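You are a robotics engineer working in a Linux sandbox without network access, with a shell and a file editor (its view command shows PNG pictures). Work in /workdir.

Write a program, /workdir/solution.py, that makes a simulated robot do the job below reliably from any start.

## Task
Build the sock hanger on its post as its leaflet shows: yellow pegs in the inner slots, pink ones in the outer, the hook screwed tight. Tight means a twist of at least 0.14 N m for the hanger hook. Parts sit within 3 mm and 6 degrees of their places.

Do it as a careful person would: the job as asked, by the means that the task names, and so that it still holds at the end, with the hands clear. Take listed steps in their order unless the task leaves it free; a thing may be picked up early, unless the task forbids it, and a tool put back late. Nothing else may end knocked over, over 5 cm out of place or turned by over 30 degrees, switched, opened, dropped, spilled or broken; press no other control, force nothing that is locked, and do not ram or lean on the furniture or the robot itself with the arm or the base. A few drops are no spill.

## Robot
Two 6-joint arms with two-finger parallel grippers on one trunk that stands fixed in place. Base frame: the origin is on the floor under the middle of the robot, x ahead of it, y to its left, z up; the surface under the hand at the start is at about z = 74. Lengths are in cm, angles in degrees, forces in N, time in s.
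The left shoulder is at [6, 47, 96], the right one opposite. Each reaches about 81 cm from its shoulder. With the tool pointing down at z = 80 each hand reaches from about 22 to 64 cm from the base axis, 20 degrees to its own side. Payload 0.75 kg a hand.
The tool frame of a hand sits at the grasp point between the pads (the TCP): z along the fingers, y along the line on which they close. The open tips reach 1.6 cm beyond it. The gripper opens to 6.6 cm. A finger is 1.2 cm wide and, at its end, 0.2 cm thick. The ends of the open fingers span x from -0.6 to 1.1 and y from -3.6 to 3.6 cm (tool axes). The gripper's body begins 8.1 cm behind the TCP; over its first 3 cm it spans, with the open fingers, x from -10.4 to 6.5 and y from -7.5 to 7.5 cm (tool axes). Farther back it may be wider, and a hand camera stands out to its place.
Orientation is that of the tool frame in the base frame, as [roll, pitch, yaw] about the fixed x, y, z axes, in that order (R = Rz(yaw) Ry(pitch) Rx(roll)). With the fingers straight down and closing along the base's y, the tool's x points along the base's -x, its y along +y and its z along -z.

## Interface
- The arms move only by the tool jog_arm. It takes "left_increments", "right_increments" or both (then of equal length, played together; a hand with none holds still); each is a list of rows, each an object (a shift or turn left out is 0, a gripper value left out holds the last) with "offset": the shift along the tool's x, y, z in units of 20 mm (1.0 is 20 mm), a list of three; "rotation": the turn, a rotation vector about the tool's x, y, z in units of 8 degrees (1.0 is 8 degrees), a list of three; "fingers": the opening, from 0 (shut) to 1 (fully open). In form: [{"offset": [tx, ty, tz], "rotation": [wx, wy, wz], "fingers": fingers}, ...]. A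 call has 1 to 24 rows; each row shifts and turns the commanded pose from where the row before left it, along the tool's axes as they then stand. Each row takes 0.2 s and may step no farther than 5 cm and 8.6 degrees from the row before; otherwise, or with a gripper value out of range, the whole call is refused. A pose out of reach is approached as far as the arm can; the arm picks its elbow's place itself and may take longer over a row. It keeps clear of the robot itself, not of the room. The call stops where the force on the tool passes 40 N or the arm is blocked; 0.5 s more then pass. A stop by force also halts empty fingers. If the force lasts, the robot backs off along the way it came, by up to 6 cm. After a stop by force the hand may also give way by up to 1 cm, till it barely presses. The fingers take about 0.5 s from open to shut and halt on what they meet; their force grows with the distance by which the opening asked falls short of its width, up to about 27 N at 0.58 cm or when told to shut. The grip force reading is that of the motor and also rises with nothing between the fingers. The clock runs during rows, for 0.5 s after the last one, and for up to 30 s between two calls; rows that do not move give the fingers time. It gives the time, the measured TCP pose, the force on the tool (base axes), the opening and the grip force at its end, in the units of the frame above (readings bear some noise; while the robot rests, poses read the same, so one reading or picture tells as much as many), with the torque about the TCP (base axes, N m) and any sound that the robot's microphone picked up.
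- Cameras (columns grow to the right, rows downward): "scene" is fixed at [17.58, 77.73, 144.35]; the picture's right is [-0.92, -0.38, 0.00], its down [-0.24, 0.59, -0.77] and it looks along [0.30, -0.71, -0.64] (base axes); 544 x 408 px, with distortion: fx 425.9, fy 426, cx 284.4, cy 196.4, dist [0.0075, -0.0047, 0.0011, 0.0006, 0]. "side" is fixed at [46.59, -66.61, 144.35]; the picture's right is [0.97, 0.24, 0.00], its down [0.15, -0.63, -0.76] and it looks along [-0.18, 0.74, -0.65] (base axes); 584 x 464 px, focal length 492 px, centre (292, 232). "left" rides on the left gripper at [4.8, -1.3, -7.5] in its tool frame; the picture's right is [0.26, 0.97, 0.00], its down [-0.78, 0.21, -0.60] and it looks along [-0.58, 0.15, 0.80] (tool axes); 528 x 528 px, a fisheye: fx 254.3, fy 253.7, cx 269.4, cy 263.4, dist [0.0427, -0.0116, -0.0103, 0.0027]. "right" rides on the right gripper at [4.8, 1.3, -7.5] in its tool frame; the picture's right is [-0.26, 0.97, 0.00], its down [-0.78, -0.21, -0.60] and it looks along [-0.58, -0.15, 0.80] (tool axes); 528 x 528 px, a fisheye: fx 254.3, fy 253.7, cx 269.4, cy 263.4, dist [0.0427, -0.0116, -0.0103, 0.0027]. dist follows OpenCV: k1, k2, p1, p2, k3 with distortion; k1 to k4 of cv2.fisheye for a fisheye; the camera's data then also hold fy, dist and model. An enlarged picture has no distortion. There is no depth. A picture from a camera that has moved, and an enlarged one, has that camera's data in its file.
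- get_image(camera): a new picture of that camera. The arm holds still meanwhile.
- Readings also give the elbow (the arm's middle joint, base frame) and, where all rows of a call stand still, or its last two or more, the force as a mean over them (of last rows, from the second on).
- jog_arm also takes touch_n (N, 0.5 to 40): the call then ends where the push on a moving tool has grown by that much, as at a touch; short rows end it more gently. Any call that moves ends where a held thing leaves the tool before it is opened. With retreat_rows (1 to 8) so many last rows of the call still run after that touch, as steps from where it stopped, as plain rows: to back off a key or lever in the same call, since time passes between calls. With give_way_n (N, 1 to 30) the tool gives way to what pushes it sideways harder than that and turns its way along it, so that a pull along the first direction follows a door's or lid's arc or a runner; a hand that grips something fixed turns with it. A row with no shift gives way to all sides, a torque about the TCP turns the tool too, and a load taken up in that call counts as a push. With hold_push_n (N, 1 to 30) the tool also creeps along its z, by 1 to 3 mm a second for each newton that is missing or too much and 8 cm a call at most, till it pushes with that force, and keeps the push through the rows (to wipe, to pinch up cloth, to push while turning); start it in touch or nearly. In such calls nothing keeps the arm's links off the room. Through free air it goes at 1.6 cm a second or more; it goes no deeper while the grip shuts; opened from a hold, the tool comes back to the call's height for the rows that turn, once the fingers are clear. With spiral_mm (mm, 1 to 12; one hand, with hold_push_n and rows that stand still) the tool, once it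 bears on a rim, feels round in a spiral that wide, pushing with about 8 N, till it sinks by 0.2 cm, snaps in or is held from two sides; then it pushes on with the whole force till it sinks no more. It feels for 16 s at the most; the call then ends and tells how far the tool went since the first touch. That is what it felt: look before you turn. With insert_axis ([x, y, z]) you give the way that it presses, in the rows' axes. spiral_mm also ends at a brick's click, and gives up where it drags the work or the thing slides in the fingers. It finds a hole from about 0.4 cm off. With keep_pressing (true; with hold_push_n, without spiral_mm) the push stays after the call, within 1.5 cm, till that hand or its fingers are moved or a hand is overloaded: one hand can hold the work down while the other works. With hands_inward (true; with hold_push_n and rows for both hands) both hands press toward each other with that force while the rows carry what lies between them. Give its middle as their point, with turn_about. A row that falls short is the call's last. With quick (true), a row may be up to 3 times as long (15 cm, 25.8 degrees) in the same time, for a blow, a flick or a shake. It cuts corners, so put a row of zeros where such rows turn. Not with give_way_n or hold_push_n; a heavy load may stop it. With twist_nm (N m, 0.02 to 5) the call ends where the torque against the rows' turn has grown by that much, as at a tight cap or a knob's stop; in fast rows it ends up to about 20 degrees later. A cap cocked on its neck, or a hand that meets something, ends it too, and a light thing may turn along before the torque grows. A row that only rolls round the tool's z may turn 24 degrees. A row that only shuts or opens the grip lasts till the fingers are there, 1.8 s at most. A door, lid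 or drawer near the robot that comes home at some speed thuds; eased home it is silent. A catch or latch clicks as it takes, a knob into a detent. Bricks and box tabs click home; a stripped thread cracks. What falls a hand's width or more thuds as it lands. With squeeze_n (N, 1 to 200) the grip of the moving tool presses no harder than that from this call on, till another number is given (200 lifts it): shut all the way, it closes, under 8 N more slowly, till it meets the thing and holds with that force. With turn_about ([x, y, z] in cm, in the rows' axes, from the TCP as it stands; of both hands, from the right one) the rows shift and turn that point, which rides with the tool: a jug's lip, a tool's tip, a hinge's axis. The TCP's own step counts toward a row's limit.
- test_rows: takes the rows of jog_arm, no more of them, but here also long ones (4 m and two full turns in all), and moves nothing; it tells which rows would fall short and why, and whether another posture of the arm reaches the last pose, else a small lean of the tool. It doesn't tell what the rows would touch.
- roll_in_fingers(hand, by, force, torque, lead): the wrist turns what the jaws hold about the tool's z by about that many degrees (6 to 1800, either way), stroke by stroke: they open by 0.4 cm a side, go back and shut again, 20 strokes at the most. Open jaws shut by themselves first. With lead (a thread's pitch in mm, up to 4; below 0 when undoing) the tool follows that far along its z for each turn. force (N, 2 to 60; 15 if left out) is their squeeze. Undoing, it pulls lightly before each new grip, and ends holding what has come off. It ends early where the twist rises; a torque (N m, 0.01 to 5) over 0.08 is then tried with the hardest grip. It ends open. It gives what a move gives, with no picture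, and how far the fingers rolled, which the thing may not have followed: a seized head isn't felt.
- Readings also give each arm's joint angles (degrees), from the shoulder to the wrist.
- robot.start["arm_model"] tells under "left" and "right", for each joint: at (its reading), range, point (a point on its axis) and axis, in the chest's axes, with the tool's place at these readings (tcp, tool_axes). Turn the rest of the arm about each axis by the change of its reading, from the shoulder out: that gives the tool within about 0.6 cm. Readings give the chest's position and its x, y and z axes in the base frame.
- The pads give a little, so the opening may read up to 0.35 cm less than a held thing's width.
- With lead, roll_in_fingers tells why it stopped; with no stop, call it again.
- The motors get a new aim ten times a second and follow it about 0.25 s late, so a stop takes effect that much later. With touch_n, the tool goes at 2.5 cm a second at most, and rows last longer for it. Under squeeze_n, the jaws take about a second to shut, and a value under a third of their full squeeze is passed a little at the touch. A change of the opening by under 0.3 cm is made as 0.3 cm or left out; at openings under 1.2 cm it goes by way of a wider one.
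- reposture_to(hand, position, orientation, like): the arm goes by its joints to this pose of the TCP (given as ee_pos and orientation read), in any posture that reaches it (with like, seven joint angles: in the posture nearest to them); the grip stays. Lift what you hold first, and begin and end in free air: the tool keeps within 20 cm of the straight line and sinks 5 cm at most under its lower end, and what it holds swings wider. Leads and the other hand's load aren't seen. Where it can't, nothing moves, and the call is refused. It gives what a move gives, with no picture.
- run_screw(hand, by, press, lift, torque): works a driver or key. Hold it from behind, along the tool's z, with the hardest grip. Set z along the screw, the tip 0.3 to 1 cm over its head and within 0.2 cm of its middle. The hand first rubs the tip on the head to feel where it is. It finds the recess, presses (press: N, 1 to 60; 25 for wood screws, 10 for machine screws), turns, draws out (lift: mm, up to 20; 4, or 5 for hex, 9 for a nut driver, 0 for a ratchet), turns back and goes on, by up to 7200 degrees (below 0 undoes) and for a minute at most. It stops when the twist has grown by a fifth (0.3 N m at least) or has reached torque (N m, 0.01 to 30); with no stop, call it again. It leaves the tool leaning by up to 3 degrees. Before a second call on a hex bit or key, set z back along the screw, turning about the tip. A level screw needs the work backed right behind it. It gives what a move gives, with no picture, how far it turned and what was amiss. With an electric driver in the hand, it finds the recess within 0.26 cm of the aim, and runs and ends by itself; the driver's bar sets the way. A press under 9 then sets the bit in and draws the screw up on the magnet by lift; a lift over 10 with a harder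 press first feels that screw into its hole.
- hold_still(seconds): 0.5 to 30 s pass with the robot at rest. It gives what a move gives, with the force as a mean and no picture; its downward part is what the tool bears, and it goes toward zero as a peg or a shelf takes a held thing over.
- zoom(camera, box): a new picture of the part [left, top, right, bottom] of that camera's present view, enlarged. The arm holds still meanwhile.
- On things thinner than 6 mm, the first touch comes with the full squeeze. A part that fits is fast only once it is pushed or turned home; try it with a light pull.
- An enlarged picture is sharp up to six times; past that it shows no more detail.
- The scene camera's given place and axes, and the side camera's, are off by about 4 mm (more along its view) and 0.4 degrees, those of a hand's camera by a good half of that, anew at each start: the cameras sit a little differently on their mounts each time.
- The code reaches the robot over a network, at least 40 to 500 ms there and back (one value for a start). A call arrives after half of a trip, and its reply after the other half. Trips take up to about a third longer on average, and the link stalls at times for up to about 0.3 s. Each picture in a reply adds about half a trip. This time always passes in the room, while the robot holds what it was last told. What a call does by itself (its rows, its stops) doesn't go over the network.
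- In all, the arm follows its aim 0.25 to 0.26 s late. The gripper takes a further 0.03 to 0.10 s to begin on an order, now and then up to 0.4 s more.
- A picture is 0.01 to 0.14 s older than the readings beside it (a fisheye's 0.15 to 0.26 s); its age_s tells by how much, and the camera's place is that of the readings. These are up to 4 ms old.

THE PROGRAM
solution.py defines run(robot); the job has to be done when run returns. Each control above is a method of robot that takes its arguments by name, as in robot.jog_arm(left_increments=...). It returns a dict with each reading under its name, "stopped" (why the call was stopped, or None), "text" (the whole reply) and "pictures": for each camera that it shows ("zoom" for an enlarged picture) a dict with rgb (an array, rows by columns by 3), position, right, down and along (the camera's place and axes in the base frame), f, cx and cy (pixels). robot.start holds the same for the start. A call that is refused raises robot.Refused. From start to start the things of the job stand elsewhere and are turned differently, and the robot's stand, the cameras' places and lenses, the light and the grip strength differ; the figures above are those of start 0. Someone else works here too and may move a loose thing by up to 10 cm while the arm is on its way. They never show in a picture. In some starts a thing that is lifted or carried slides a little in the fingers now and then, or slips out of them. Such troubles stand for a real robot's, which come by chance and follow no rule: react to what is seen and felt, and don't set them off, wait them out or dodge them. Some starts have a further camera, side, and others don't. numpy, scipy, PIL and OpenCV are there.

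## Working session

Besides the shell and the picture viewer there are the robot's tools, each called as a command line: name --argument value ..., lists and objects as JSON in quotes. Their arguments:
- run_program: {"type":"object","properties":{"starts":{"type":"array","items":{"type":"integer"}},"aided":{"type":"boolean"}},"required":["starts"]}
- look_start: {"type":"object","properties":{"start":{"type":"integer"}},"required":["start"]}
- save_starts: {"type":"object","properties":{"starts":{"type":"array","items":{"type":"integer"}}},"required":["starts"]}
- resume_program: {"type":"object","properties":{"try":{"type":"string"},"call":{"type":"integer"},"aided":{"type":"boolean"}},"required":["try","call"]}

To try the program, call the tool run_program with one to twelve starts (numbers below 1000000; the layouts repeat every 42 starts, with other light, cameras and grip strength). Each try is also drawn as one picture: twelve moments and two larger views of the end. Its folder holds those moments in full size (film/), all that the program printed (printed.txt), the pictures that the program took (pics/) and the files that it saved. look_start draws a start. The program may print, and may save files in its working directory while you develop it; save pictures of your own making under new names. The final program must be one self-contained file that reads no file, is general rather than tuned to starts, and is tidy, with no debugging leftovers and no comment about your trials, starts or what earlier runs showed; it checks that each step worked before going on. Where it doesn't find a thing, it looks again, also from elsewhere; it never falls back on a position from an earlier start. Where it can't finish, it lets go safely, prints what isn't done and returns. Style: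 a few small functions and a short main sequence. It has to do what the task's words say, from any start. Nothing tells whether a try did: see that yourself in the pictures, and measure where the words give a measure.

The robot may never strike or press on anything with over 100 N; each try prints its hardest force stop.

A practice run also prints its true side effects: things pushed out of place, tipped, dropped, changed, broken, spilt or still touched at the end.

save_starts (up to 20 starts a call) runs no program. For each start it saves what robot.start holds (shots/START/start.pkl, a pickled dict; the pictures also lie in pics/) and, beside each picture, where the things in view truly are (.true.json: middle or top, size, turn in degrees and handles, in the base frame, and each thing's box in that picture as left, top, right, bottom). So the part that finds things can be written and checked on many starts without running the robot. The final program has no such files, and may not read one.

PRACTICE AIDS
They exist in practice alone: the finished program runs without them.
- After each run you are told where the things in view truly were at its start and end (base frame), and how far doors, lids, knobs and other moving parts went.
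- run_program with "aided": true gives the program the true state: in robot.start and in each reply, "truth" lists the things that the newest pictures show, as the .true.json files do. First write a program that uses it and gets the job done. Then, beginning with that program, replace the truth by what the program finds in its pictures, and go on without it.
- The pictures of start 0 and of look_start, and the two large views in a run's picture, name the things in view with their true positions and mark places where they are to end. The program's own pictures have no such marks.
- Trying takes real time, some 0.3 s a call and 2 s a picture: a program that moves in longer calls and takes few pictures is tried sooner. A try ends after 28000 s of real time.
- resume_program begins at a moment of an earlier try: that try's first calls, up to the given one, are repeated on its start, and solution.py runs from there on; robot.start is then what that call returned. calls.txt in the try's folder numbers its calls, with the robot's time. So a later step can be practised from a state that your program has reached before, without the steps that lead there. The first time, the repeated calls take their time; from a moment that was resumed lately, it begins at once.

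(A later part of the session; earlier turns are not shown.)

```bash
cd /workdir && cat src/70_finding.py src/75_survey.py src/78_fitting.py
```

```text
# ---------------------------------------------------------------- finding and measuring things

SIGHT = unit(np.array([-0.3, 0, 1]))  # where a hand camera sees past its fingers, in tool axes
GOOD, SURE = 0.55, 0.66  # the least match of a fit that is believed, where the part was expected and where it wasn't
LYING, STANDING = (1.5, 10), ((1.5, 1.5, 0.2), (0.5, 0.5, 15))  # how far off a first guess may be
IN_FINGERS = (0.5, 0.15, 0.5), (1, 4, 1)  # and how far a held part may have slid, in tool axes
ASKEW = (0.5, 0.3, 0.5), (12, 6, 8)  # if it isn't held by flat faces


def ball(point, radius):
    return point + radius * np.vstack([np.eye(3), -np.eye(3)])


def viewpoints(scene, hand, point, distance):
    """Free postures in which a hand's camera sees a point from above, the best first."""
    outward = point - hand.shoulder
    heading = np.degrees(np.arctan2(outward[1], outward[0]))
    yaw, tilt, roll = box(range(-60, 61, 20), range(-10, 61, 10), range(-90, 91, 30)).T[..., None]
    poses = shift(point) @ turn((heading + yaw) * Z) @ turn((180 - tilt) * Y) @ turn(roll * Z)
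    poses = poses @ shift(-hand.mount[:3, 3] - distance * SIGHT)
    joints = hand.joints_for(poses)
    costs = strain(joints) + 6 * (1 + (poses[:, :3, :3] @ SIGHT)[:, 2]) + (abs(yaw + roll) + abs(yaw))[:, 0] / 200
    things = scene.things()
    return (joints[k] for k in np.argsort(costs) if costs[k] < 4 and scene.room(hand, joints[k], 3, things) >= 3)


def screen(scene, hand, view, but):
    """Tell a view what may hide the part that is looked for."""
    other = scene.other(hand)
    bodies = [(fingers(round(hand.opening, 1)), view.pose @ inv(hand.mount)), (RAIL, view.pose @ inv(hand.mount))]
    bodies += gripper(other.pose, other.opening)[:2]
    bodies += [(part.shape, part.pose) for part in [scene.hub] + scene.parts if part is not but]
    bodies += [(POST, scene.board), (RACKS, shift(-0.7 * Z) @ scene.board)]
    view.screens = [(solids, inv(view.pose) @ pose, 0.06 if solids is bodies[0][0] else 0.0) for solids, pose in bodies
                    if view.sees(apply(inv(view.pose) @ pose, solids.rim))]


def blobs(view, colour, height, area):
    """Where a colour shows on the level at this height, within area (x range, y range); the largest patches first."""
    x, y = np.meshgrid(*[np.arange(*span, 0.25) for span in area])
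    points = apply(inv(view.pose), np.dstack([x, y, np.full_like(x, height)]))
    pixels = view.project(points)
    clear = view.inside(pixels) & (points[..., 2] > 1) & (sample(view.hidden, pixels) == 0)
    shown = cv2.blur(sample(view.mask(colour), pixels) * clear, (3, 3))
    if colour == 'white':  # so are the leaflet and the floor, but in wide patches
        light = shown * sample(view.image[..., 1], pixels) / 1.2
        shown *= light > 1.12 * cv2.medianBlur(np.where(clear, light, 255).astype(np.uint8), 41)
    _, _, stats, middles = cv2.connectedComponentsWithStats((shown > 0.5).astype(np.uint8))
    found = sorted(zip(stats[1:, 4] / 16, middles[1:]), key=lambda f: -f[0])
    return [(size, np.array([x[0, 0] + middle[0] / 4, y[0, 0] + middle[1] / 4, height])) for size, middle in found]


def best(fits):
    return max(fits, key=lambda found: found.match)


def search(view, shape, groups, reach, count=10, slack=LYING):
    """Fits, in the camera's frame, from the likeliest of each group of guesses in the base frame."""
    starts = sorted((match_outlines(view, shape, inv(view.pose) @ poses, reach) for poses in groups), key=lambda s: -s[0])
    return [best(fit(view, shape, pose, slack, span) for span in (12, 32)) for _, pose in starts[:count]]


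def polish(scene, view, shape, found, slack, rounds):
    """Try again from poses that would look much the same."""
    for _ in range(rounds if found.share else 0):
        step = scene.random.multivariate_normal(np.zeros(6), inv(found.info)) * scene.random.uniform(0.5, 2)
        found = best([found, fit(view, shape, nudge(found.pose, shape.middle, step), slack, 12)])
    return found


def see_hub(hand, view, guess, reach):
    view.screens = [(fingers(round(hand.opening, 1)), inv(hand.mount), 0.3)]
    return best(search(view, HUB, [[guess @ turn(yaw * Z)] for yaw in (0, -18, 18, -36, 36)], reach))


def find_hub(scene):
    for hand, y in itertools.product(scene.hands, (0, 15, -15)):
        scene.travel(hand, next(viewpoints(scene, hand, np.array([45, y, 84.5]), 30)))
        for size, middle in blobs(hand.look(), 'teal', 84.0, ((25, 68), (-35, 35)))[:3]:
            view = hand.look(ball(middle, 7))
            found = see_hub(hand, view, shift(middle) @ turn(-45 * Z), 3)
            pose = view.pose @ found.pose
            if found.match > GOOD and angle(pose[:3, 2], Z) < 12 and abs(pose[2, 3] - 84.5) < 4:
                scene.hub.pose = level(pose)
                return
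        scene.park(hand)
    raise Trouble('the hub is not to be seen')


def level(pose):
    """The hub's pose set upright, with the socket on its x axis pointing ahead and to the right."""
    return shift(pose[:3, 3]) @ turn((np.degrees(np.arctan2(pose[1, 0], pose[0, 0])) % 90 - 90) * Z)


def hub_sightings(scene, hand):
    """Look at the hub from unlike postures, and at the fingers: they show where the camera sits on the hand."""
    postures = np.array(list(itertools.islice(viewpoints(scene, hand, scene.hub.pose[:3, 3], 21), 120)))
    chosen = [postures[0]]
    while len(chosen) < 6:
        apart = norm((postures[:, None] - chosen) * [1, 1, 1, 1, 1, 0.4], axis=2).min(1)
        chosen.append(postures[apart.argmax()])
    sightings, mounts, open_fingers = [], [], fingers(round(hand.opening, 1))
    for joints in chosen[:1] + sorted(chosen[1:], key=lambda joints: joints[5]):
        scene.travel(hand, joints)
        tips = apply(hand.pose, box([-1.2, 1.8], [-4.6, 4.6], [1.6]))
        view = hand.look(np.vstack([tips, ball(scene.hub.pose[:3, 3], 6.5)]))
        mounts += [fit(view, open_fingers, inv(hand.given_mount) @ shift(off), (0.4, 0.1), 24)
                   for off in scene.random.normal(0, 0.2, (6, 3))]
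        found = see_hub(hand, view, scene.hub.pose, 4)
        if found.match > GOOD and found.share > 0.6 and gap(view.pose @ found.pose, scene.hub.pose)[1] < 20:
            sightings.append((view.reading, found.pose))
    if len(sightings) < 3 or best(mounts).match < GOOD:
        raise Trouble(f"the {hand.name} camera doesn't make out the hub or its fingers")
    hand.mount = shift(inv(best(mounts).pose)[:3, 3] - hand.given_mount[:3, 3]) @ hand.given_mount
    scene.park(hand)
    return sightings


def calibrate(scene):
    """Find the joint offsets with which both hands see the hub in one place."""
    sightings = [hub_sightings(scene, hand) for hand in scene.hands]

    def hub_at(values):
        return shift(values[12:15]) @ scene.hub.pose @ turn(values[15] * Z)

    def misses(values):
        found = [values[:12] / np.tile([0.8, 0.8, 1.0, 3, 3, 3], 2)]
        for hand, seen, offsets in zip(scene.hands, sightings, values[:12].reshape(2, 6)):
            for reading, pose in seen:
                miss = inv(hub_at(values)) @ hand.pose_at(reading + offsets) @ hand.mount @ pose
                found += [miss[:3, 3] / 0.15, rotvec(miss) / 0.6]
        return np.concatenate(found)

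    values = least_squares(misses, np.zeros(16), loss='soft_l1').x
    scene.hub.pose = hub_at(values)
    for hand, offsets in zip(scene.hands, values[:12].reshape(2, 6)):
        hand.target, hand.offsets = hand.target + offsets - hand.offsets, offsets
        hand.update(hand.reply)


def stands(shape, pose):
    return shape is not ARM and angle(pose[:3, 2], Z) < 25


def locate(scene, hand, view, part, reach, least=GOOD):
    """Where a view shows a part that is expected within reach of its known pose; None if it doesn't."""
    screen(scene, hand, view, part)
    shape, guess, slack, axes, pivot = part.shape, inv(view.pose) @ part.pose, (0.5, part.play), np.eye(3), part.shape.middle
    turns = np.vstack([0 * Z, scene.random.normal(0, 6, (24, 3))])
    if part is hand.held:
        guess, slack, axes = inv(hand.grasp.pose @ hand.mount), hand.grasp.slack, hand.grasp.pose[:3, :3]
        pivot = apply(hand.grasp.pose, TIP)
        turns = np.vstack([np.linspace(-48, 48, 25)[:, None] * axis for axis in (axes[:, 1], axes[:, 2], part.pose[2, :3])])
    elif stands(shape, part.pose) and part.pose[2, 3] < scene.board[2, 3] - 1:
        shape = HEADS.get(shape, shape)
    fits = [fit(view, shape, guess, slack, span, axes) for span in (6, 12, 24)]
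    for span in (8, 12, 24) * 4:
        step = np.concatenate([axes @ scene.random.normal(0, 0.6 * np.array(s), 3) for s in slack])
        start = nudge(best(fits).pose if span == 8 else guess, pivot, step)
        fits.append(fit(view, shape, guess, slack, span, axes, start))
    if best(fits).match < least + 0.05 and not part.seated:
        guesses = np.array([nudge(view.pose @ guess, pivot, np.r_[0, 0, 0, t]) for t in turns])
        fits += search(view, shape, guesses[:, None], reach, 6, LYING if shape is part.shape else STANDING)
    found = best(fits)
    return view.pose @ found.pose if found.match > least and found.share > 0.15 else None


def upside_down(view, pose):
    """Whether a view shows that an arm's tenon is on the other side than this pose has it."""
    def tenon(found):
        scan = EdgeScan(view, TENON, found.pose, 5)
        return (scan.hits(found.pose) - 0.42).sum() if scan.share else 0

    def evidence(guess):
        fits = [fit(view, ARM, nudge(guess, 0.5 * Z, np.r_[0, 0, 0, roll * X]), span=span)
                for roll in range(-18, 19, 6) for span in (8, 16)]
        return max(tenon(found) for found in fits if found.match > best(fits).match - 0.05)

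    return evidence(inv(view.pose) @ pose @ FLIP) > evidence(inv(view.pose) @ pose) + 12


def around(part, reach):
    return np.vstack([ball(corner, reach) for corner in apply(part.pose, box(*zip(part.shape.low, part.shape.high)))])
# ---------------------------------------------------------------- looking for loose parts

NEEDED = {ARM: 4, HOOK: 1, **dict.fromkeys(PEGS.values(), 4)}
AREA = np.array([[-19, 19], [-55, 55]])  # where parts may lie, in the board's frame
SPOTS = box((-8, 8), (-42, -27, -10, 10, 27, 42), [BOARD_TOP])  # where to look, in the board's frame


def swept(yaws, tilt, roll):
    return turn(np.array(yaws)[:, None] * Z) @ turn(tilt * Y) @ turn(roll)


def lying_turns(shape):
    """The ways a part may lie, in groups."""
    if shape is ARM:
        return [swept(np.arange(first, first + 180, 7.5), tilt, roll * X)
                for first in (0, 180) for tilt in (-8, 8) for roll in range(0, 360, 90)]
    if shape is HOOK:
        return [swept(range(0, 360, 12), tilt, roll * Z) for roll in range(0, 360, 30) for tilt in (89, 103)]
    return [swept(range(0, 360, 12), tilt, roll * Z) for tilt, roll in ((93, 0), (93, 90), (180, 0))]


def along(eye, spot, height):
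    """The point at this height on the line from an eye through a spot."""
    return eye + (spot - eye) * (height - eye[2]) / (spot[2] - eye[2])


def identify(scene, view, shape, spot):
    """The pose of the part that a view shows at a patch of its colour, if it is one."""
    def fits(shown, groups, floor, count, slack):
        heights = [scene.board[2, 3] + floor - apply(turns[0], shown.extent - shown.middle)[:, 2].min() for turns in groups]
        groups = [shift(along(view.pose[:3, 3], spot, height)) @ turns @ shift(-shown.middle)
                  for turns, height in zip(groups, heights)]
        return [polish(scene, view, shown, found, slack, int(100 * max(0, found.match - 0.5)))
                for found in search(view, shown, groups, 4, count, slack)]

    def rests(found):
        corners = apply(inv(scene.board) @ view.pose @ found.pose, shape.extent)
        return -1.6 < GROUND.distance(corners).min() < 3.0 and corners[:, 0].mean() > AREA[0][0]

    found = [f for f in fits(shape, lying_turns(shape), BOARD_TOP, 8, LYING) if not stands(shape, view.pose @ f.pose)]
    if shape is not ARM:
        found += fits(HEADS.get(shape, shape), [swept([yaw], 0, 0 * Z) for yaw in range(0, 360, 24)],
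                      BOARD_TOP if shape is HOOK else RACK_TOP, 3, STANDING)
    found = [f for f in found if f.match > SURE and f.share > (0.8 if shape is ARM else 0.25) and rests(f)]
    if found:
        pose = view.pose @ max(found, key=lambda f: f.match ** 2 * match_outlines(view, shape, [f.pose], 0)[0]).pose
        return pose @ FLIP if shape is ARM and upside_down(view, pose) else pose


def new_part(scene, shape, pose):
    """A part set on what bears it: an arm on a face, a peg that stands in a rack, a hook that stands on its disc."""
    part = Part(shape, pose)
    roll = (np.degrees(np.arctan2(pose[2, 1], pose[2, 2])) + 45) % 90 - 45
    if shape is ARM and abs(roll) < 20:
        part.pose, part.play = nudge(pose, 0.5 * Z, np.r_[0, 0, 0, -roll * X]), np.array([1.5, 4, 4])
    if stands(shape, pose):
        part.pose, part.play = frame(pose[:3, 3], pose[:3, 1], Z), 1.0
        if shape is not HOOK:
            part.pose[2, 3] = scene.board[2, 3] + RACK_TOP
    sunk = GROUND.distance(apply(inv(scene.board) @ part.pose, shape.extent)).min()
    part.pose = shift(max(-sunk, 0) * Z) @ part.pose
    return part


def missing(scene):
    return [shape for shape, count in NEEDED.items() if sum(part.shape is shape for part in scene.parts) < count]


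def look_around(scene, hand):
    """Note the missing parts that a hand's camera shows from where it is."""
    view = hand.look()
    eye = view.pose[:3, 3]
    screen(scene, hand, view, None)
    for shape in missing(scene):
        patches = blobs(view, shape.colour, scene.board[2, 3] + BOARD_TOP + 1.2, AREA + scene.board[:2, 3:])
        for size, spot in patches[:8]:
            known = any(part.shape.cut(apply(inv(part.pose), np.array([eye + 1.1 * (spot - eye)])),
                                       apply(inv(part.pose), eye), 0.4) for part in scene.parts if part.shape is shape)
            if size > 0.4 * shape.size and norm((spot - eye)[:2]) < 27 and not known and shape in missing(scene):
                close = hand.look(ball(spot, shape.size + 3.5))
                screen(scene, hand, close, None)
                pose = identify(scene, close, shape, spot)
                if pose is not None and all(norm(apply(pose, shape.middle) - apply(part.pose, shape.middle)) > 0.9
                                            for part in scene.parts if part.shape is shape):
                    scene.parts.append(new_part(scene, shape, pose))


def survey(scene):
    """Look over the board, first where there are hints, till no part is missing."""
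    near, scene.hints = scene.hints or [scene.board[:3, 3] + BOARD_TOP * Z], []
    spots = apply(scene.board, SPOTS + scene.random.normal(0, [2, 2, 0], SPOTS.shape))
    for spot in [*near, *spots[np.argsort(norm(spots - near[0], axis=1))]]:
        if not missing(scene):
            break
        hand = min(scene.hands, key=lambda hand: norm(hand.shoulder - spot))
        joints = next(viewpoints(scene, hand, spot, 30), None)
        if joints is not None:
            scene.park(scene.other(hand))
            hand.set_fingers(1.0)
            scene.travel(hand, joints)
            look_around(scene, hand)
# ---------------------------------------------------------------- fitting a held part into its hole


class Mate:
    """How a part goes in: how deep, how deep the hand takes it, how far it dips and tilts to find the hole,
    and the corners that may lead, each with the way to its walls."""

    def __init__(self, depth, carry, dip, tilt, entries):
        self.depth, self.carry, self.dip, self.tilt, self.entries = depth, carry, dip, np.array([*tilt, 0]), entries


MATES = {ARM: Mate(2.0, 2.0, 1.0, (13, 9), [([2.1, 0, -2] + way * [0.8, 0.5, 0], way) for way in box((-1, 1), (-1, 1), [0])]),
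         HOOK: Mate(1.4, 0.9, 0.6, (-14, -14), [(0.45 * way, -way) for way in (X, -X, Y, -Y)]),
         **dict.fromkeys(PEGS.values(), Mate(5.8, 2.4, 0.8, (13, 0), [(0.5 * way - 5.8 * Z, way) for way in (Y, -Y)]))}


def check_grip(scene, hand):
    """See how the held part sits in the fingers. Gives whether it was made out."""
    view = hand.look(around(hand.held, 1))
    pose = locate(scene, hand, view, hand.held, 1.5)
    if pose is not None:
        hand.grasp.pose, hand.grasp.seen = inv(pose) @ view.pose @ inv(hand.mount), True
        hand.update(hand.reply)
    return pose is not None


class Fitting:
    """A part's way to its seat on a target. Its lowest corner leads; toward points to the walls that it is drawn to."""

    def __init__(self, scene, hand, target, seat, cost, mate, entry):
        self.scene, self.hand, self.target, self.seat, self.goal = scene, hand, target, seat, target.pose @ seat
        self.mate, (self.corner, self.toward), self.cost = mate, entry, cost + scene.random.uniform(0, 0.2)
        home = self.pose(0, 0, -mate.carry)
        self.stations = [(home, 0.3, True, 0.2), (self.pose(1, 0, -0.5), 0, False, 0.5),
                         (self.pose(1, 0, 2), 1.5, False, 1.0), (home, BACK, True, 0.5)]

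    def pose(self, lean, aside, height):
        """The part's pose with the corner so far past its walls and so high over the rim."""
        tilt = turn(lean * np.cross(Z, self.toward) * self.mate.tilt)
        return self.goal @ shift(self.corner + aside * self.toward + (self.mate.depth + height) * Z) @ tilt @ shift(-self.corner)

    def tool(self, lean, aside, height):
        return self.pose(lean, aside, height) @ self.hand.grasp.pose

    def waiting(self):
        return self.tool(1, 0, 2) @ shift(-1.5 * Z)

    def see_target(self):
        view = self.hand.look(around(self.target, 1))
        pose = locate(self.scene, self.hand, view, self.target, 1.0)
        if pose is not None:
            self.goal = pose @ self.seat
            self.scene.shift_seated(self.target, pose)

    def look(self):
        """Gives how far the corner is past its walls, and its height over the rim."""
        check_grip(self.scene, self.hand)
        self.see_target()
        off = apply(inv(self.goal) @ self.hand.held.pose, self.corner) - self.corner
        return (off * self.toward)[self.toward != 0], off[2] - self.mate.depth

    def enter(self):
        """Dip the corner into the hole, draw it to the walls and set the part upright. Gives whether it is in."""
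        hand, dip = self.hand, self.mate.dip
        for _ in range(4):
            hand.line_to(self.tool(1, -0.35, 0.7), 0.7)
            hand.settle(0.15, 1)
            if abs(self.look()[0] + 0.35).max() < 0.22:
                break
        hand.line_to(self.tool(1, -0.35, -dip), 0.3, still=0)
        aside = np.full(3, 0.3)
        for _ in range(3):
            hand.line_to(self.tool(1, aside, -dip), 0.2)
            past, height = self.look()
            if past.max() > 0.2 and height > -0.15:
                return False
            if past.min() > -0.13:
                break
            aside[self.toward != 0] = np.where(past < -0.13, aside[self.toward != 0] + 0.25, 0.25)
        hand.line_to(self.tool(0, 0.15, -dip - 0.7), 0.12)
        return self.look()[1] < -0.5

    def push(self):
        """Take the part in as far as the hand has to."""
        carry, whole = self.mate.carry, self.mate.carry == self.mate.depth
        for beyond in (0.6, 1.2, 1.8) if whole else (0, 0.4, 0.8):
            self.hand.line_to(self.tool(0, 0, -carry - beyond), 0.4)
            if self.look()[1] < (0.2 if whole else 0.6) - carry:
                break

    def inspect(self, part):
        """How high the part that was let go stands over its seat; None if it isn't to be seen there."""
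        scene, hand = self.scene, self.hand
        others = itertools.islice(viewpoints(scene, hand, apply(self.goal, self.corner * [1, 1, 0]), 20), 0, 40, 20)
        for joints in itertools.chain([None], others):
            if joints is not None:
                scene.travel(hand, joints)
            self.see_target()
            view = hand.look(around(part, 1.5))
            screen(scene, hand, view, part)
            goal = inv(view.pose) @ self.goal
            found = best(fit(view, part.shape, goal @ shift(height * Z), ((0.2, 0.2, 0.5), 3), span)
                         for height in np.arange(0, self.mate.depth - 0.5, 0.3) for span in (8, 16, 24))
            if found.match > GOOD:
                return (apply(inv(goal) @ found.pose, self.corner) - self.corner)[2]
```

```bash
cd /workdir && cat src/80_planning.py src/85_skills.py
```

```text
# ---------------------------------------------------------------- choosing grasps and hands

SPARES = (1.6, 0), (0.9, 2)  # how much wider than a part the fingers come to it, with the risk of that
BACK = 5.0  # and from how far
APART = 0.7  # the least room between the two grippers
HANDOVER = 3.0  # the cost of passing a part to the other hand
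MEETINGS = (shift(box((-11, -3), range(-20, 21, 10), (8, 14, 20)))[:, None]
            @ turn(Rotation.random(500, random_state=0).as_rotvec(degrees=True))).reshape(-1, 4, 4)


class Grasp:
    """The tool's pose in a part's frame and the opening to come with.

    risk: how poorly it holds; awkward: how ill it suits fitting the part; slack: how far the part may shift."""
    seen = False

    def __init__(self, pose, lean, width, opening, risk, awkward, slack):
        self.pose, self.lean, self.width, self.opening = pose, lean, width, opening
        self.risk, self.awkward, self.slack = risk, awkward, slack

    def bodies(self, back=0.0):
        return gripper(self.pose @ shift(-back * Z), self.opening)

    def keeps_off(self, other):
        """Whether this grasp can be made and undone while the other holds."""
        holding = gripper(other.pose, other.width)
        return clearance(gripper(self.pose, self.width) + self.bodies() + self.bodies(2.5), holding, APART) >= APART


def pinches(step, middle, closing, up, half, width, risk, awkward=NEVER, slack=IN_FINGERS):
    """Grasps about a middle, coming down against up; deep ones, and ones whose tips stay within half below it."""
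    for lean, side, (spare, tight) in itertools.product(np.arange(-90, 91, step), (1, -1), SPARES):
        sin, cos = np.sin(np.radians(lean)), np.cos(np.radians(lean))
        along = sin * np.cross(up, closing) - cos * up
        deep = 0.9 - 0.5 * abs(sin)
        shallow = max((half - 0.2 - 0.5 * abs(sin)) / max(cos, 0.01), -0.1)
        for depth in [deep, shallow] if shallow < deep - 0.2 else [min(deep, shallow)]:
            pose = frame(middle + depth * along, side * closing, along) @ shift(-TIP)
            yield Grasp(pose, lean, width, width + spare, risk + tight + deep - depth, awkward + (lean / 60) ** 2, slack)


def arm_faces():
    """Across the bar, on its flats, on the tenon; and, for arms that lie far off, rolled or turned askew."""
    for side in (1, -1):
        for x, awkward in ((2.6, 0), (3.4, 1)):
            yield x * X + 0.5 * Z, Y, side * Z, 0.5, 2.2, 0, awkward if side > 0 else NEVER
        for x, risk in ((5.4, 0), (10.5, 0), (13.2, 0.3), (14.3, 1)):
            yield x * X + 0.5 * Z, Y, side * Z, 0.5, 2.2, risk
            yield x * X + 0.5 * Z, Z, side * Y, 1.1, 1.0, risk
        yield 2.1 * X - 1.2 * Z, X, unit(side * Y - Z), 0.8, 1.6, 1.5
        for x, (skew, half, width) in itertools.product((2.1, 4, 10.5, 14.3), ((22, 0.9, 2.3), (45, 0.9, 2.3), (68, 0.5, 1.4))):
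            for skewed in turn(skew * np.array([X, -X])):
                yield x * X + 0.5 * Z, apply(skewed, Y), apply(skewed, side * Z), half, width, 7, NEVER, ASKEW
        for x, (skew, extra) in itertools.product((3.4, 13.2), ((25, 1.2), (-25, 1.2), (40, 2.4), (-40, 2.4))):
            for closing, up, half, width in ((Y, side * Z, 0.5, 2.2), (Z, side * Y, 1.1, 1.0)):
                yield x * X + 0.5 * Z, apply(turn(skew * up), closing), up, half, width + extra, 6 + extra, NEVER, ASKEW


def hook_faces():
    """On the ring, the nut, the stem and the disc's rim."""
    yield 9.7 * Z, Y, Z, 1.2, 0.76, 0, 0
    for out in ring(1, 0, 12):
        yield 2.2 * out + 0.3 * Z, Z, out, 1.1, 0.6, 0.5
        if out[1] >= 0 > -out[0] - 0.9:
            yield 1.7 * Z, out, Z, 1.0, 2.7, 0, 0.5
            yield 4.0 * Z, out, Z, 1.1, 0.76, 1.5, NEVER, ASKEW


def peg_faces():
    """On the head and on the body."""
    for closing, head, body in ((Y, 1.4, 1.0), (X, 2.2, 1.5)):
        yield 0.6 * Z, closing, Z, 0.45, head, 0, 0
        yield -2.35 * Z, closing, Z, 0.7, body, 0, 1
        yield -4.3 * Z, closing, Z, 0.7, body, 0.2


@functools.cache
def grasps(shape):
    found = [grasp for face in {ARM: arm_faces, HOOK: hook_faces}.get(shape, peg_faces)()
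             for grasp in pinches(7.5 if shape in PEGS.values() else 15, *face)
             if clearance(grasp.bodies() + grasp.bodies(2.5), [(shape, np.eye(4))], 0.15) >= 0.15]
    for grasp in found:
        slant = angle(apply(grasp.pose, CAMERA) - shape.low[2] * Z, Z)
        grasp.awkward += 3 * soft(slant, 60, 85) + (shape is not ARM) * 4 * soft(slant, 18, 5)
    return found


class Lifting:
    """A part's way from where it lies. stations: (its pose, how far back the tool is, fingers open, least room)."""
    cost = 0

    def __init__(self, part):
        self.height = 7.5 if part.shape in PEGS.values() and part.pose[2, 2] > 0.9 else 4.0
        self.stations = [(part.pose, 0.3, False, 0.2), (part.pose, 0.3, True, 0.2), (part.pose, 1.5, True, 0.35),
                         (part.pose, BACK, True, 0.5)]
        self.stations += [(shift(height * Z) @ part.pose, 0, False, 0.35) for height in np.arange(self.height, 1, -2)]


def easiest(scene, hand, part, choice, ways):
    """(cost, way) for each grasp of a choice that can go one of the ways; far worse ones than the best are left out."""
    tools = np.array([grasp.pose @ shift(-0.5 * Z * (grasp is hand.grasp)) for grasp in choice])
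    joints = hand.joints_for(np.array([[pose @ tools @ shift(-back * Z) for pose, back, *_ in way.stations] for way in ways]))
    costs = strain(joints).max(1) + np.where(np.ptp(joints, axis=1).max(-1) > 60, NEVER, 0) + [[way.cost] for way in ways]
    costs += [grasp.risk if isinstance(ways[0], Lifting) else grasp.awkward for grasp in choice]
    things, found, limit = scene.things([part]), {}, NEVER
    for k, n in zip(*np.unravel_index(np.argsort(costs, None), costs.shape)):
        cost, grasp = costs[k, n], choice[n]
        if cost >= limit:
            break
        for posture, (*_, wide, least) in zip(joints[k, :, n], ways[k].stations):
            if cost < NEVER and grasp not in found:
                room = clearance(hand.bodies(posture, grasp.opening if wide else grasp.width), things, 2 * least + 0.2)
                cost += NEVER if room < least else soft(room, 2 * least + 0.2, least)
        if cost < NEVER and grasp not in found:
            found[grasp], limit = (cost, ways[k]), min(limit, cost + 2 * HANDOVER)
    return found


def meeting(scene, part, given, taken):
    """The giver's joint angles where a part can pass from one (hand, grasp) to another; None if there are none."""
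    (giver, first), (taker, second) = given, taken
    if not (first.keeps_off(second) and second.keeps_off(first)):
        return None
    poses = scene.board @ MEETINGS @ shift(-part.shape.middle)
    for hand, grasp in (given, taken):
        poses = poses[strain(hand.joints_for(poses @ grasp.pose)) < 1]
    if not len(poses):
        return None
    joints = np.array([[hand.joints_for(poses @ grasp.pose @ shift(-back * Z)) for back in (0, BACK)]
                       for hand, grasp in (given, taken)])
    costs = (strain(joints).sum((0, 1)) + np.ptp(joints, axis=1).max((0, 2)) / 40 + poses[:, 2, 3] / 20
             + (abs(joints[..., 3]) / 200 + abs(joints[..., 5]) / 400).sum((0, 1)) / 2)
    things = scene.things([part])
    for k in np.argsort(costs)[:40]:
        (gives, gone), (takes, coming) = [[hand.bodies(posture, grasp.opening) for posture in postures]
                                          for (hand, grasp), postures in zip((given, taken), joints[:, :, k])]
        if (costs[k] < NEVER and clearance(gives[3:], takes[3:], 3) >= 3
                and clearance([(part.shape, poses[k])] + gives + gone + takes + coming, things, 3) >= 3):
            return joints[0, 0, k]


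def plan(scene, parts, places):
    """The cheapest chain of (hand, grasp) that takes one of these parts to one of the places: (part, chain, fitting).

    Near arms come first, since seated ones would cover them."""
    shape, starts, ends = parts[0].shape, [], {}
    for hand in scene.hands:
        choice = grasps(shape) + [hand.grasp] * (hand.held in parts)
        ways = [Fitting(scene, hand, *place, MATES[shape], entry) for place in places for entry in MATES[shape].entries]
        fitted = easiest(scene, hand, parts[0], [grasp for grasp in choice if grasp.awkward < NEVER], ways)
        ends.update({(hand, grasp): end for grasp, end in fitted.items()})
        for part in parts:
            far = (shape is ARM) * norm(apply(part.pose, shape.middle) - scene.hub.pose[:3, 3])
            picks = {hand.grasp: (0, None)} if hand.held is part else {} if scene.other(hand).held is part else easiest(
                scene, hand, part, choice, [Lifting(part)])
            starts += [(cost + far, part, [(hand, grasp)]) for grasp, (cost, _) in picks.items()]
    relays = [(hand, grasp) for hand in scene.hands for grasp in grasps(shape) if grasp.risk < 0.5 and grasp.lean % 45 == 0]
    holds = [*ends, *(relays[k] for k in scene.random.permutation(len(relays))[:200])]
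    least = {hand: min((cost for cost, way in ends.values() if way.hand is hand), default=NEVER) for hand in scene.hands}
    queue, reached, order = [], set(), itertools.count()

    def offer(cost, part, chain):
        hand = chain[-1][0]
        passing = HANDOVER + min(least[scene.other(hand)], HANDOVER + least[hand])
        for rest, way in ((passing, None), ends.get(chain[-1], (NEVER, None))):
            if rest < NEVER:
                heapq.heappush(queue, (cost + rest, next(order), cost, part, chain, way))

    for start in starts:
        offer(*start)
    while queue:
        *_, cost, part, chain, way = heapq.heappop(queue)
        if (way or chain[-1] not in reached) and (len(chain) == 1 or meeting(scene, part, *chain[-2:]) is not None):
            if way:
                return part, chain, way
            reached.add(chain[-1])
            for hand, grasp in holds:
                if hand is not chain[-1][0] and (hand, grasp) not in reached and grasp is not hand.grasp:
                    offer(cost + HANDOVER + grasp.risk, part, chain + [(hand, grasp)])
# ---------------------------------------------------------------- taking, passing, placing and screwing

EMPTY = 0.35  # fingers that shut closer than this hold nothing
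FORK = 3.0  # the opening with which the fingers turn the hook by its ring
TIGHT = 0.4  # N m as the wrist reads it, which leaves room for its friction
FREE_SPOTS = box(range(-11, 13, 4), range(-36, 37, 4), [BOARD_TOP])  # to put a part down, in the board's frame


def sight(scene, hand, part, reach, least):
    """Look at a part that is about to be taken. Gives whether it was made out."""
    giver, view, expected = scene.other(hand), hand.look(around(part, reach)), part.pose
    pose = locate(scene, hand, view, part, reach, least)
    if pose is None:
        return False
    part.pose = pose
    if part.shape is ARM and upside_down(view, pose):
        part.pose = pose @ FLIP
        if giver.held:
            giver.grasp.pose, giver.grasp.awkward = FLIP @ giver.grasp.pose, NEVER
    if gap(part.pose, expected)[1] > 20 or norm(apply(part.pose - expected, part.shape.middle)) > 2:
        raise Trouble(f'the {NAMES[part.shape]} lies otherwise than was thought')
    return True


def take(scene, hand, part, grasp):
    """Shut the fingers on a part that lies somewhere or is in the other hand."""
    grasp.risk += 1.5
    hand.set_fingers(grasp.opening)
    scene.travel(hand, hand.joints_for(part.pose @ grasp.pose @ shift(-BACK * Z)))
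    if not sight(scene, hand, part, 1.5, GOOD if scene.other(hand).held else SURE):
        scene.forget(part)
        raise Trouble(f"the {NAMES[part.shape]} isn't where it was")
    for back in (1.5, 0):
        if clearance(gripper(part.pose @ grasp.pose, grasp.opening)[1:], scene.things([part]), 0.1) <= 0:
            raise Trouble(f'there is no room to take the {NAMES[part.shape]} this way')
        hand.line_to(part.pose @ grasp.pose @ shift(-back * Z))
        hand.settle(0.2)
        if hand.miss() > 0.9:
            hand.line_to(hand.pose @ shift(-BACK * Z))
            raise Trouble(f'the {hand.name} hand meets something')
        if back:
            sight(scene, hand, part, 0.6, GOOD)
    hand.set_fingers(0)
    hand.held, hand.grasp = part, copy.copy(grasp)
    if hand.opening < EMPTY or grasp.slack is not ASKEW and abs(hand.opening + 0.1 - grasp.width) > 0.55:
        release(hand)
        scene.forget(part)
        raise Trouble(f'the fingers missed the {NAMES[part.shape]}')
    if hand.opening > grasp.width - 0.05:
        hand.grasp.slack = ASKEW
    grasp.risk, part.play = grasp.risk - 1.5, Part.play


def release(hand):
    hand.follow([hand.joints], still=0)
    hand.set_fingers(hand.grasp.opening)
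    hand.held = None
    hand.line_to(hand.pose @ shift(-BACK * Z))


def pick_up(scene, part, hand, grasp):
    scene.park(scene.other(hand))
    height = Lifting(part).height
    take(scene, hand, part, grasp)
    hand.line_to(shift(height * Z) @ hand.pose_at(hand.target))
    check_grip(scene, hand)


def hand_over(scene, part, given, taken):
    (giver, _), (taker, grasp) = given, taken
    scene.park(taker)
    scene.travel(giver, meeting(scene, part, given, taken))
    check_grip(scene, giver)
    take(scene, taker, part, grasp)
    release(giver)
    scene.park(giver)
    taker.update(giver.reply)
    check_grip(scene, taker)


def resting_tool(scene, hand, turned):
    """The tool's pose, turned like this but for its heading, with the held part on a free spot; None if there is none."""
    part = hand.held
    corners = np.vstack([apply(turned @ inv(hand.grasp.pose), part.shape.extent), apply(turned, ball(TIP, 1.0))])
    spots = apply(scene.board, FREE_SPOTS[norm(FREE_SPOTS[:, :2], axis=1) > 20])
    tools = (shift(spots)[:, None] @ turn(np.arange(0, 360, 20)[:, None] * Z)
             @ shift(-np.r_[corners[:, :2].mean(0), corners[:, 2].min()]) @ turned).reshape(-1, 4, 4)
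    costs = sum(strain(hand.joints_for(shift(height * Z) @ tools @ shift(-back * Z))) for height, back in ((3, 0), (0, BACK)))
    costs += norm(tools[:, :2, 3] - hand.pose[:2, 3], axis=1) / 20
    things = scene.things()
    return next((tools[k] for k in np.argsort(costs) if costs[k] < NEVER
                 and scene.room(hand, hand.joints_for(tools[k]), 3, things[1:]) >= 3
                 and clearance(gripper(tools[k], hand.grasp.opening) + gripper(tools[k] @ shift(-BACK * Z), hand.grasp.opening),
                               things, 0.5) >= 0.5), None)


def put_down(scene, hand):
    """Set the held part on a free spot of the board; the hook on its disc, if that can be."""
    part = hand.held
    turns = [hand.grasp.pose] * (part.shape is HOOK) + [turn(tilt * Y) for tilt in (180, 150)]
    tool = next((tool for turned in turns if (tool := resting_tool(scene, hand, turned)) is not None), None)
    if tool is None:
        raise Trouble(f'there is no room to put the {NAMES[part.shape]} down')
    scene.park(scene.other(hand))
    scene.travel(hand, hand.joints_for(shift(3 * Z) @ tool))
    hand.line_to(shift(-0.5 * Z) @ tool, 0.5, touch_n=25)
    release(hand)
    scene.forget(part)


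def insert(scene, fitting):
    hand, part, target = fitting.hand, fitting.hand.held, fitting.target
    scene.park(scene.other(hand))
    scene.travel(hand, hand.joints_for(fitting.waiting()))
    check_grip(scene, hand)
    if not hand.grasp.seen:
        raise Trouble(f"the {NAMES[part.shape]} isn't made out in the fingers")
    fitting.see_target()
    if not any(fitting.enter() for _ in range(3)):
        hand.grasp.awkward += 2
        hand.line_to(fitting.waiting())
        raise Trouble(f"the {NAMES[part.shape]} doesn't go in")
    fitting.push()
    release(hand)
    part.pose, part.seated, part.play = target.pose @ fitting.seat, True, 2.5
    height = fitting.inspect(part)
    if height is None:
        scene.forget(part)
        raise Trouble(f"the {NAMES[part.shape]} didn't stay in its place")
    if height > 1.0:
        part.pose, part.seated = part.pose @ shift(height * Z), False
        raise Trouble(f'the {NAMES[part.shape]} stands too high')


def fork(hand, hook, tilt, roll, back=0.0):
    """The tool's poses astride the hook's ring, leaning away from the shoulder."""
    middle = apply(hook.pose, RING * Z)
    outward = middle - hand.shoulder
    return (shift(middle) @ turn(np.degrees(np.arctan2(outward[1], outward[0])) * Z) @ turn((180 - tilt) * Y)
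            @ turn(np.multiply.outer(roll, Z)) @ shift((1.1 - back) * Z - TIP))


def stroke(scene, hand, hook, tilt):
    """Turn the hook by up to half a turn, with the fingers as a fork. Gives whether it is tight."""
    def roll_to(roll, limit):
        rolls = np.linspace(hand.target[5], roll, 2 + int(abs(roll - hand.target[5]) / 8))[1:]
        return hand.follow(hand.joints_for(fork(hand, hook, tilt, rolls)), twist_nm=limit)

    view = hand.look(around(hook, 1))
    for yaw in (0, 30, -30, 60, -60, 90, -90, 120, -120, 150, -150, 180):
        guess, hook.pose = hook.pose, hook.pose @ turn(yaw * Z)
        pose = locate(scene, hand, view, hook, 1.0, SURE)
        hook.pose = guess if pose is None else frame(pose[:3, 3], pose[:3, 1], Z)
        if pose is not None:
            break
    else:
        raise Trouble("the hook isn't to be seen on the hub")
    across = inv(fork(hand, hook, tilt, 0))[:3, :3] @ hook.pose[:3, 1]
    first = (np.degrees(np.arctan2(-across[0], across[1])) + 165) % 180 - 165
    hand.follow([hand.joints_for(fork(hand, hook, tilt, first, 5.5))])
    hand.settle(0.15)
    hand.line_to(fork(hand, hook, tilt, first))
    hand.set_fingers(FORK)
    tight = False
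    if roll_to(min(first + 225, 145), 0.15):
        for roll in hand.joints[5] + np.arange(3, 25, 3):
            roll_to(roll, 1.0)
            if tight := -hand.pose[:3, 2] @ hand.reply[hand.name + '_moment'] > TIGHT:
                break
    last = hand.joints[5] - 35
    while roll_to(last, 1.0):
        pass
    hand.set_fingers(FORK + 1.5)
    hand.line_to(fork(hand, hook, tilt, last, 5.5))
    hook.pose = hook.pose @ turn((first - last) * Z)
    return tight


def screw(scene, hook):
    def cost(choice):
        return strain(choice[0].joints_for(fork(choice[0], hook, choice[1], 0))) + choice[1] / 12

    hand, tilt = min(itertools.product(scene.hands, range(0, 45, 2)), key=cost)
    scene.park(scene.other(hand))
    hand.set_fingers(FORK + 1.5)
    scene.travel(hand, hand.joints_for(fork(hand, hook, tilt, 0, 5.5)))
    hook.play = np.array([2.0, 2.0, 20.0])
    if not any(stroke(scene, hand, hook, tilt) for _ in range(16)):
        raise Trouble("the hook doesn't get tight")
```

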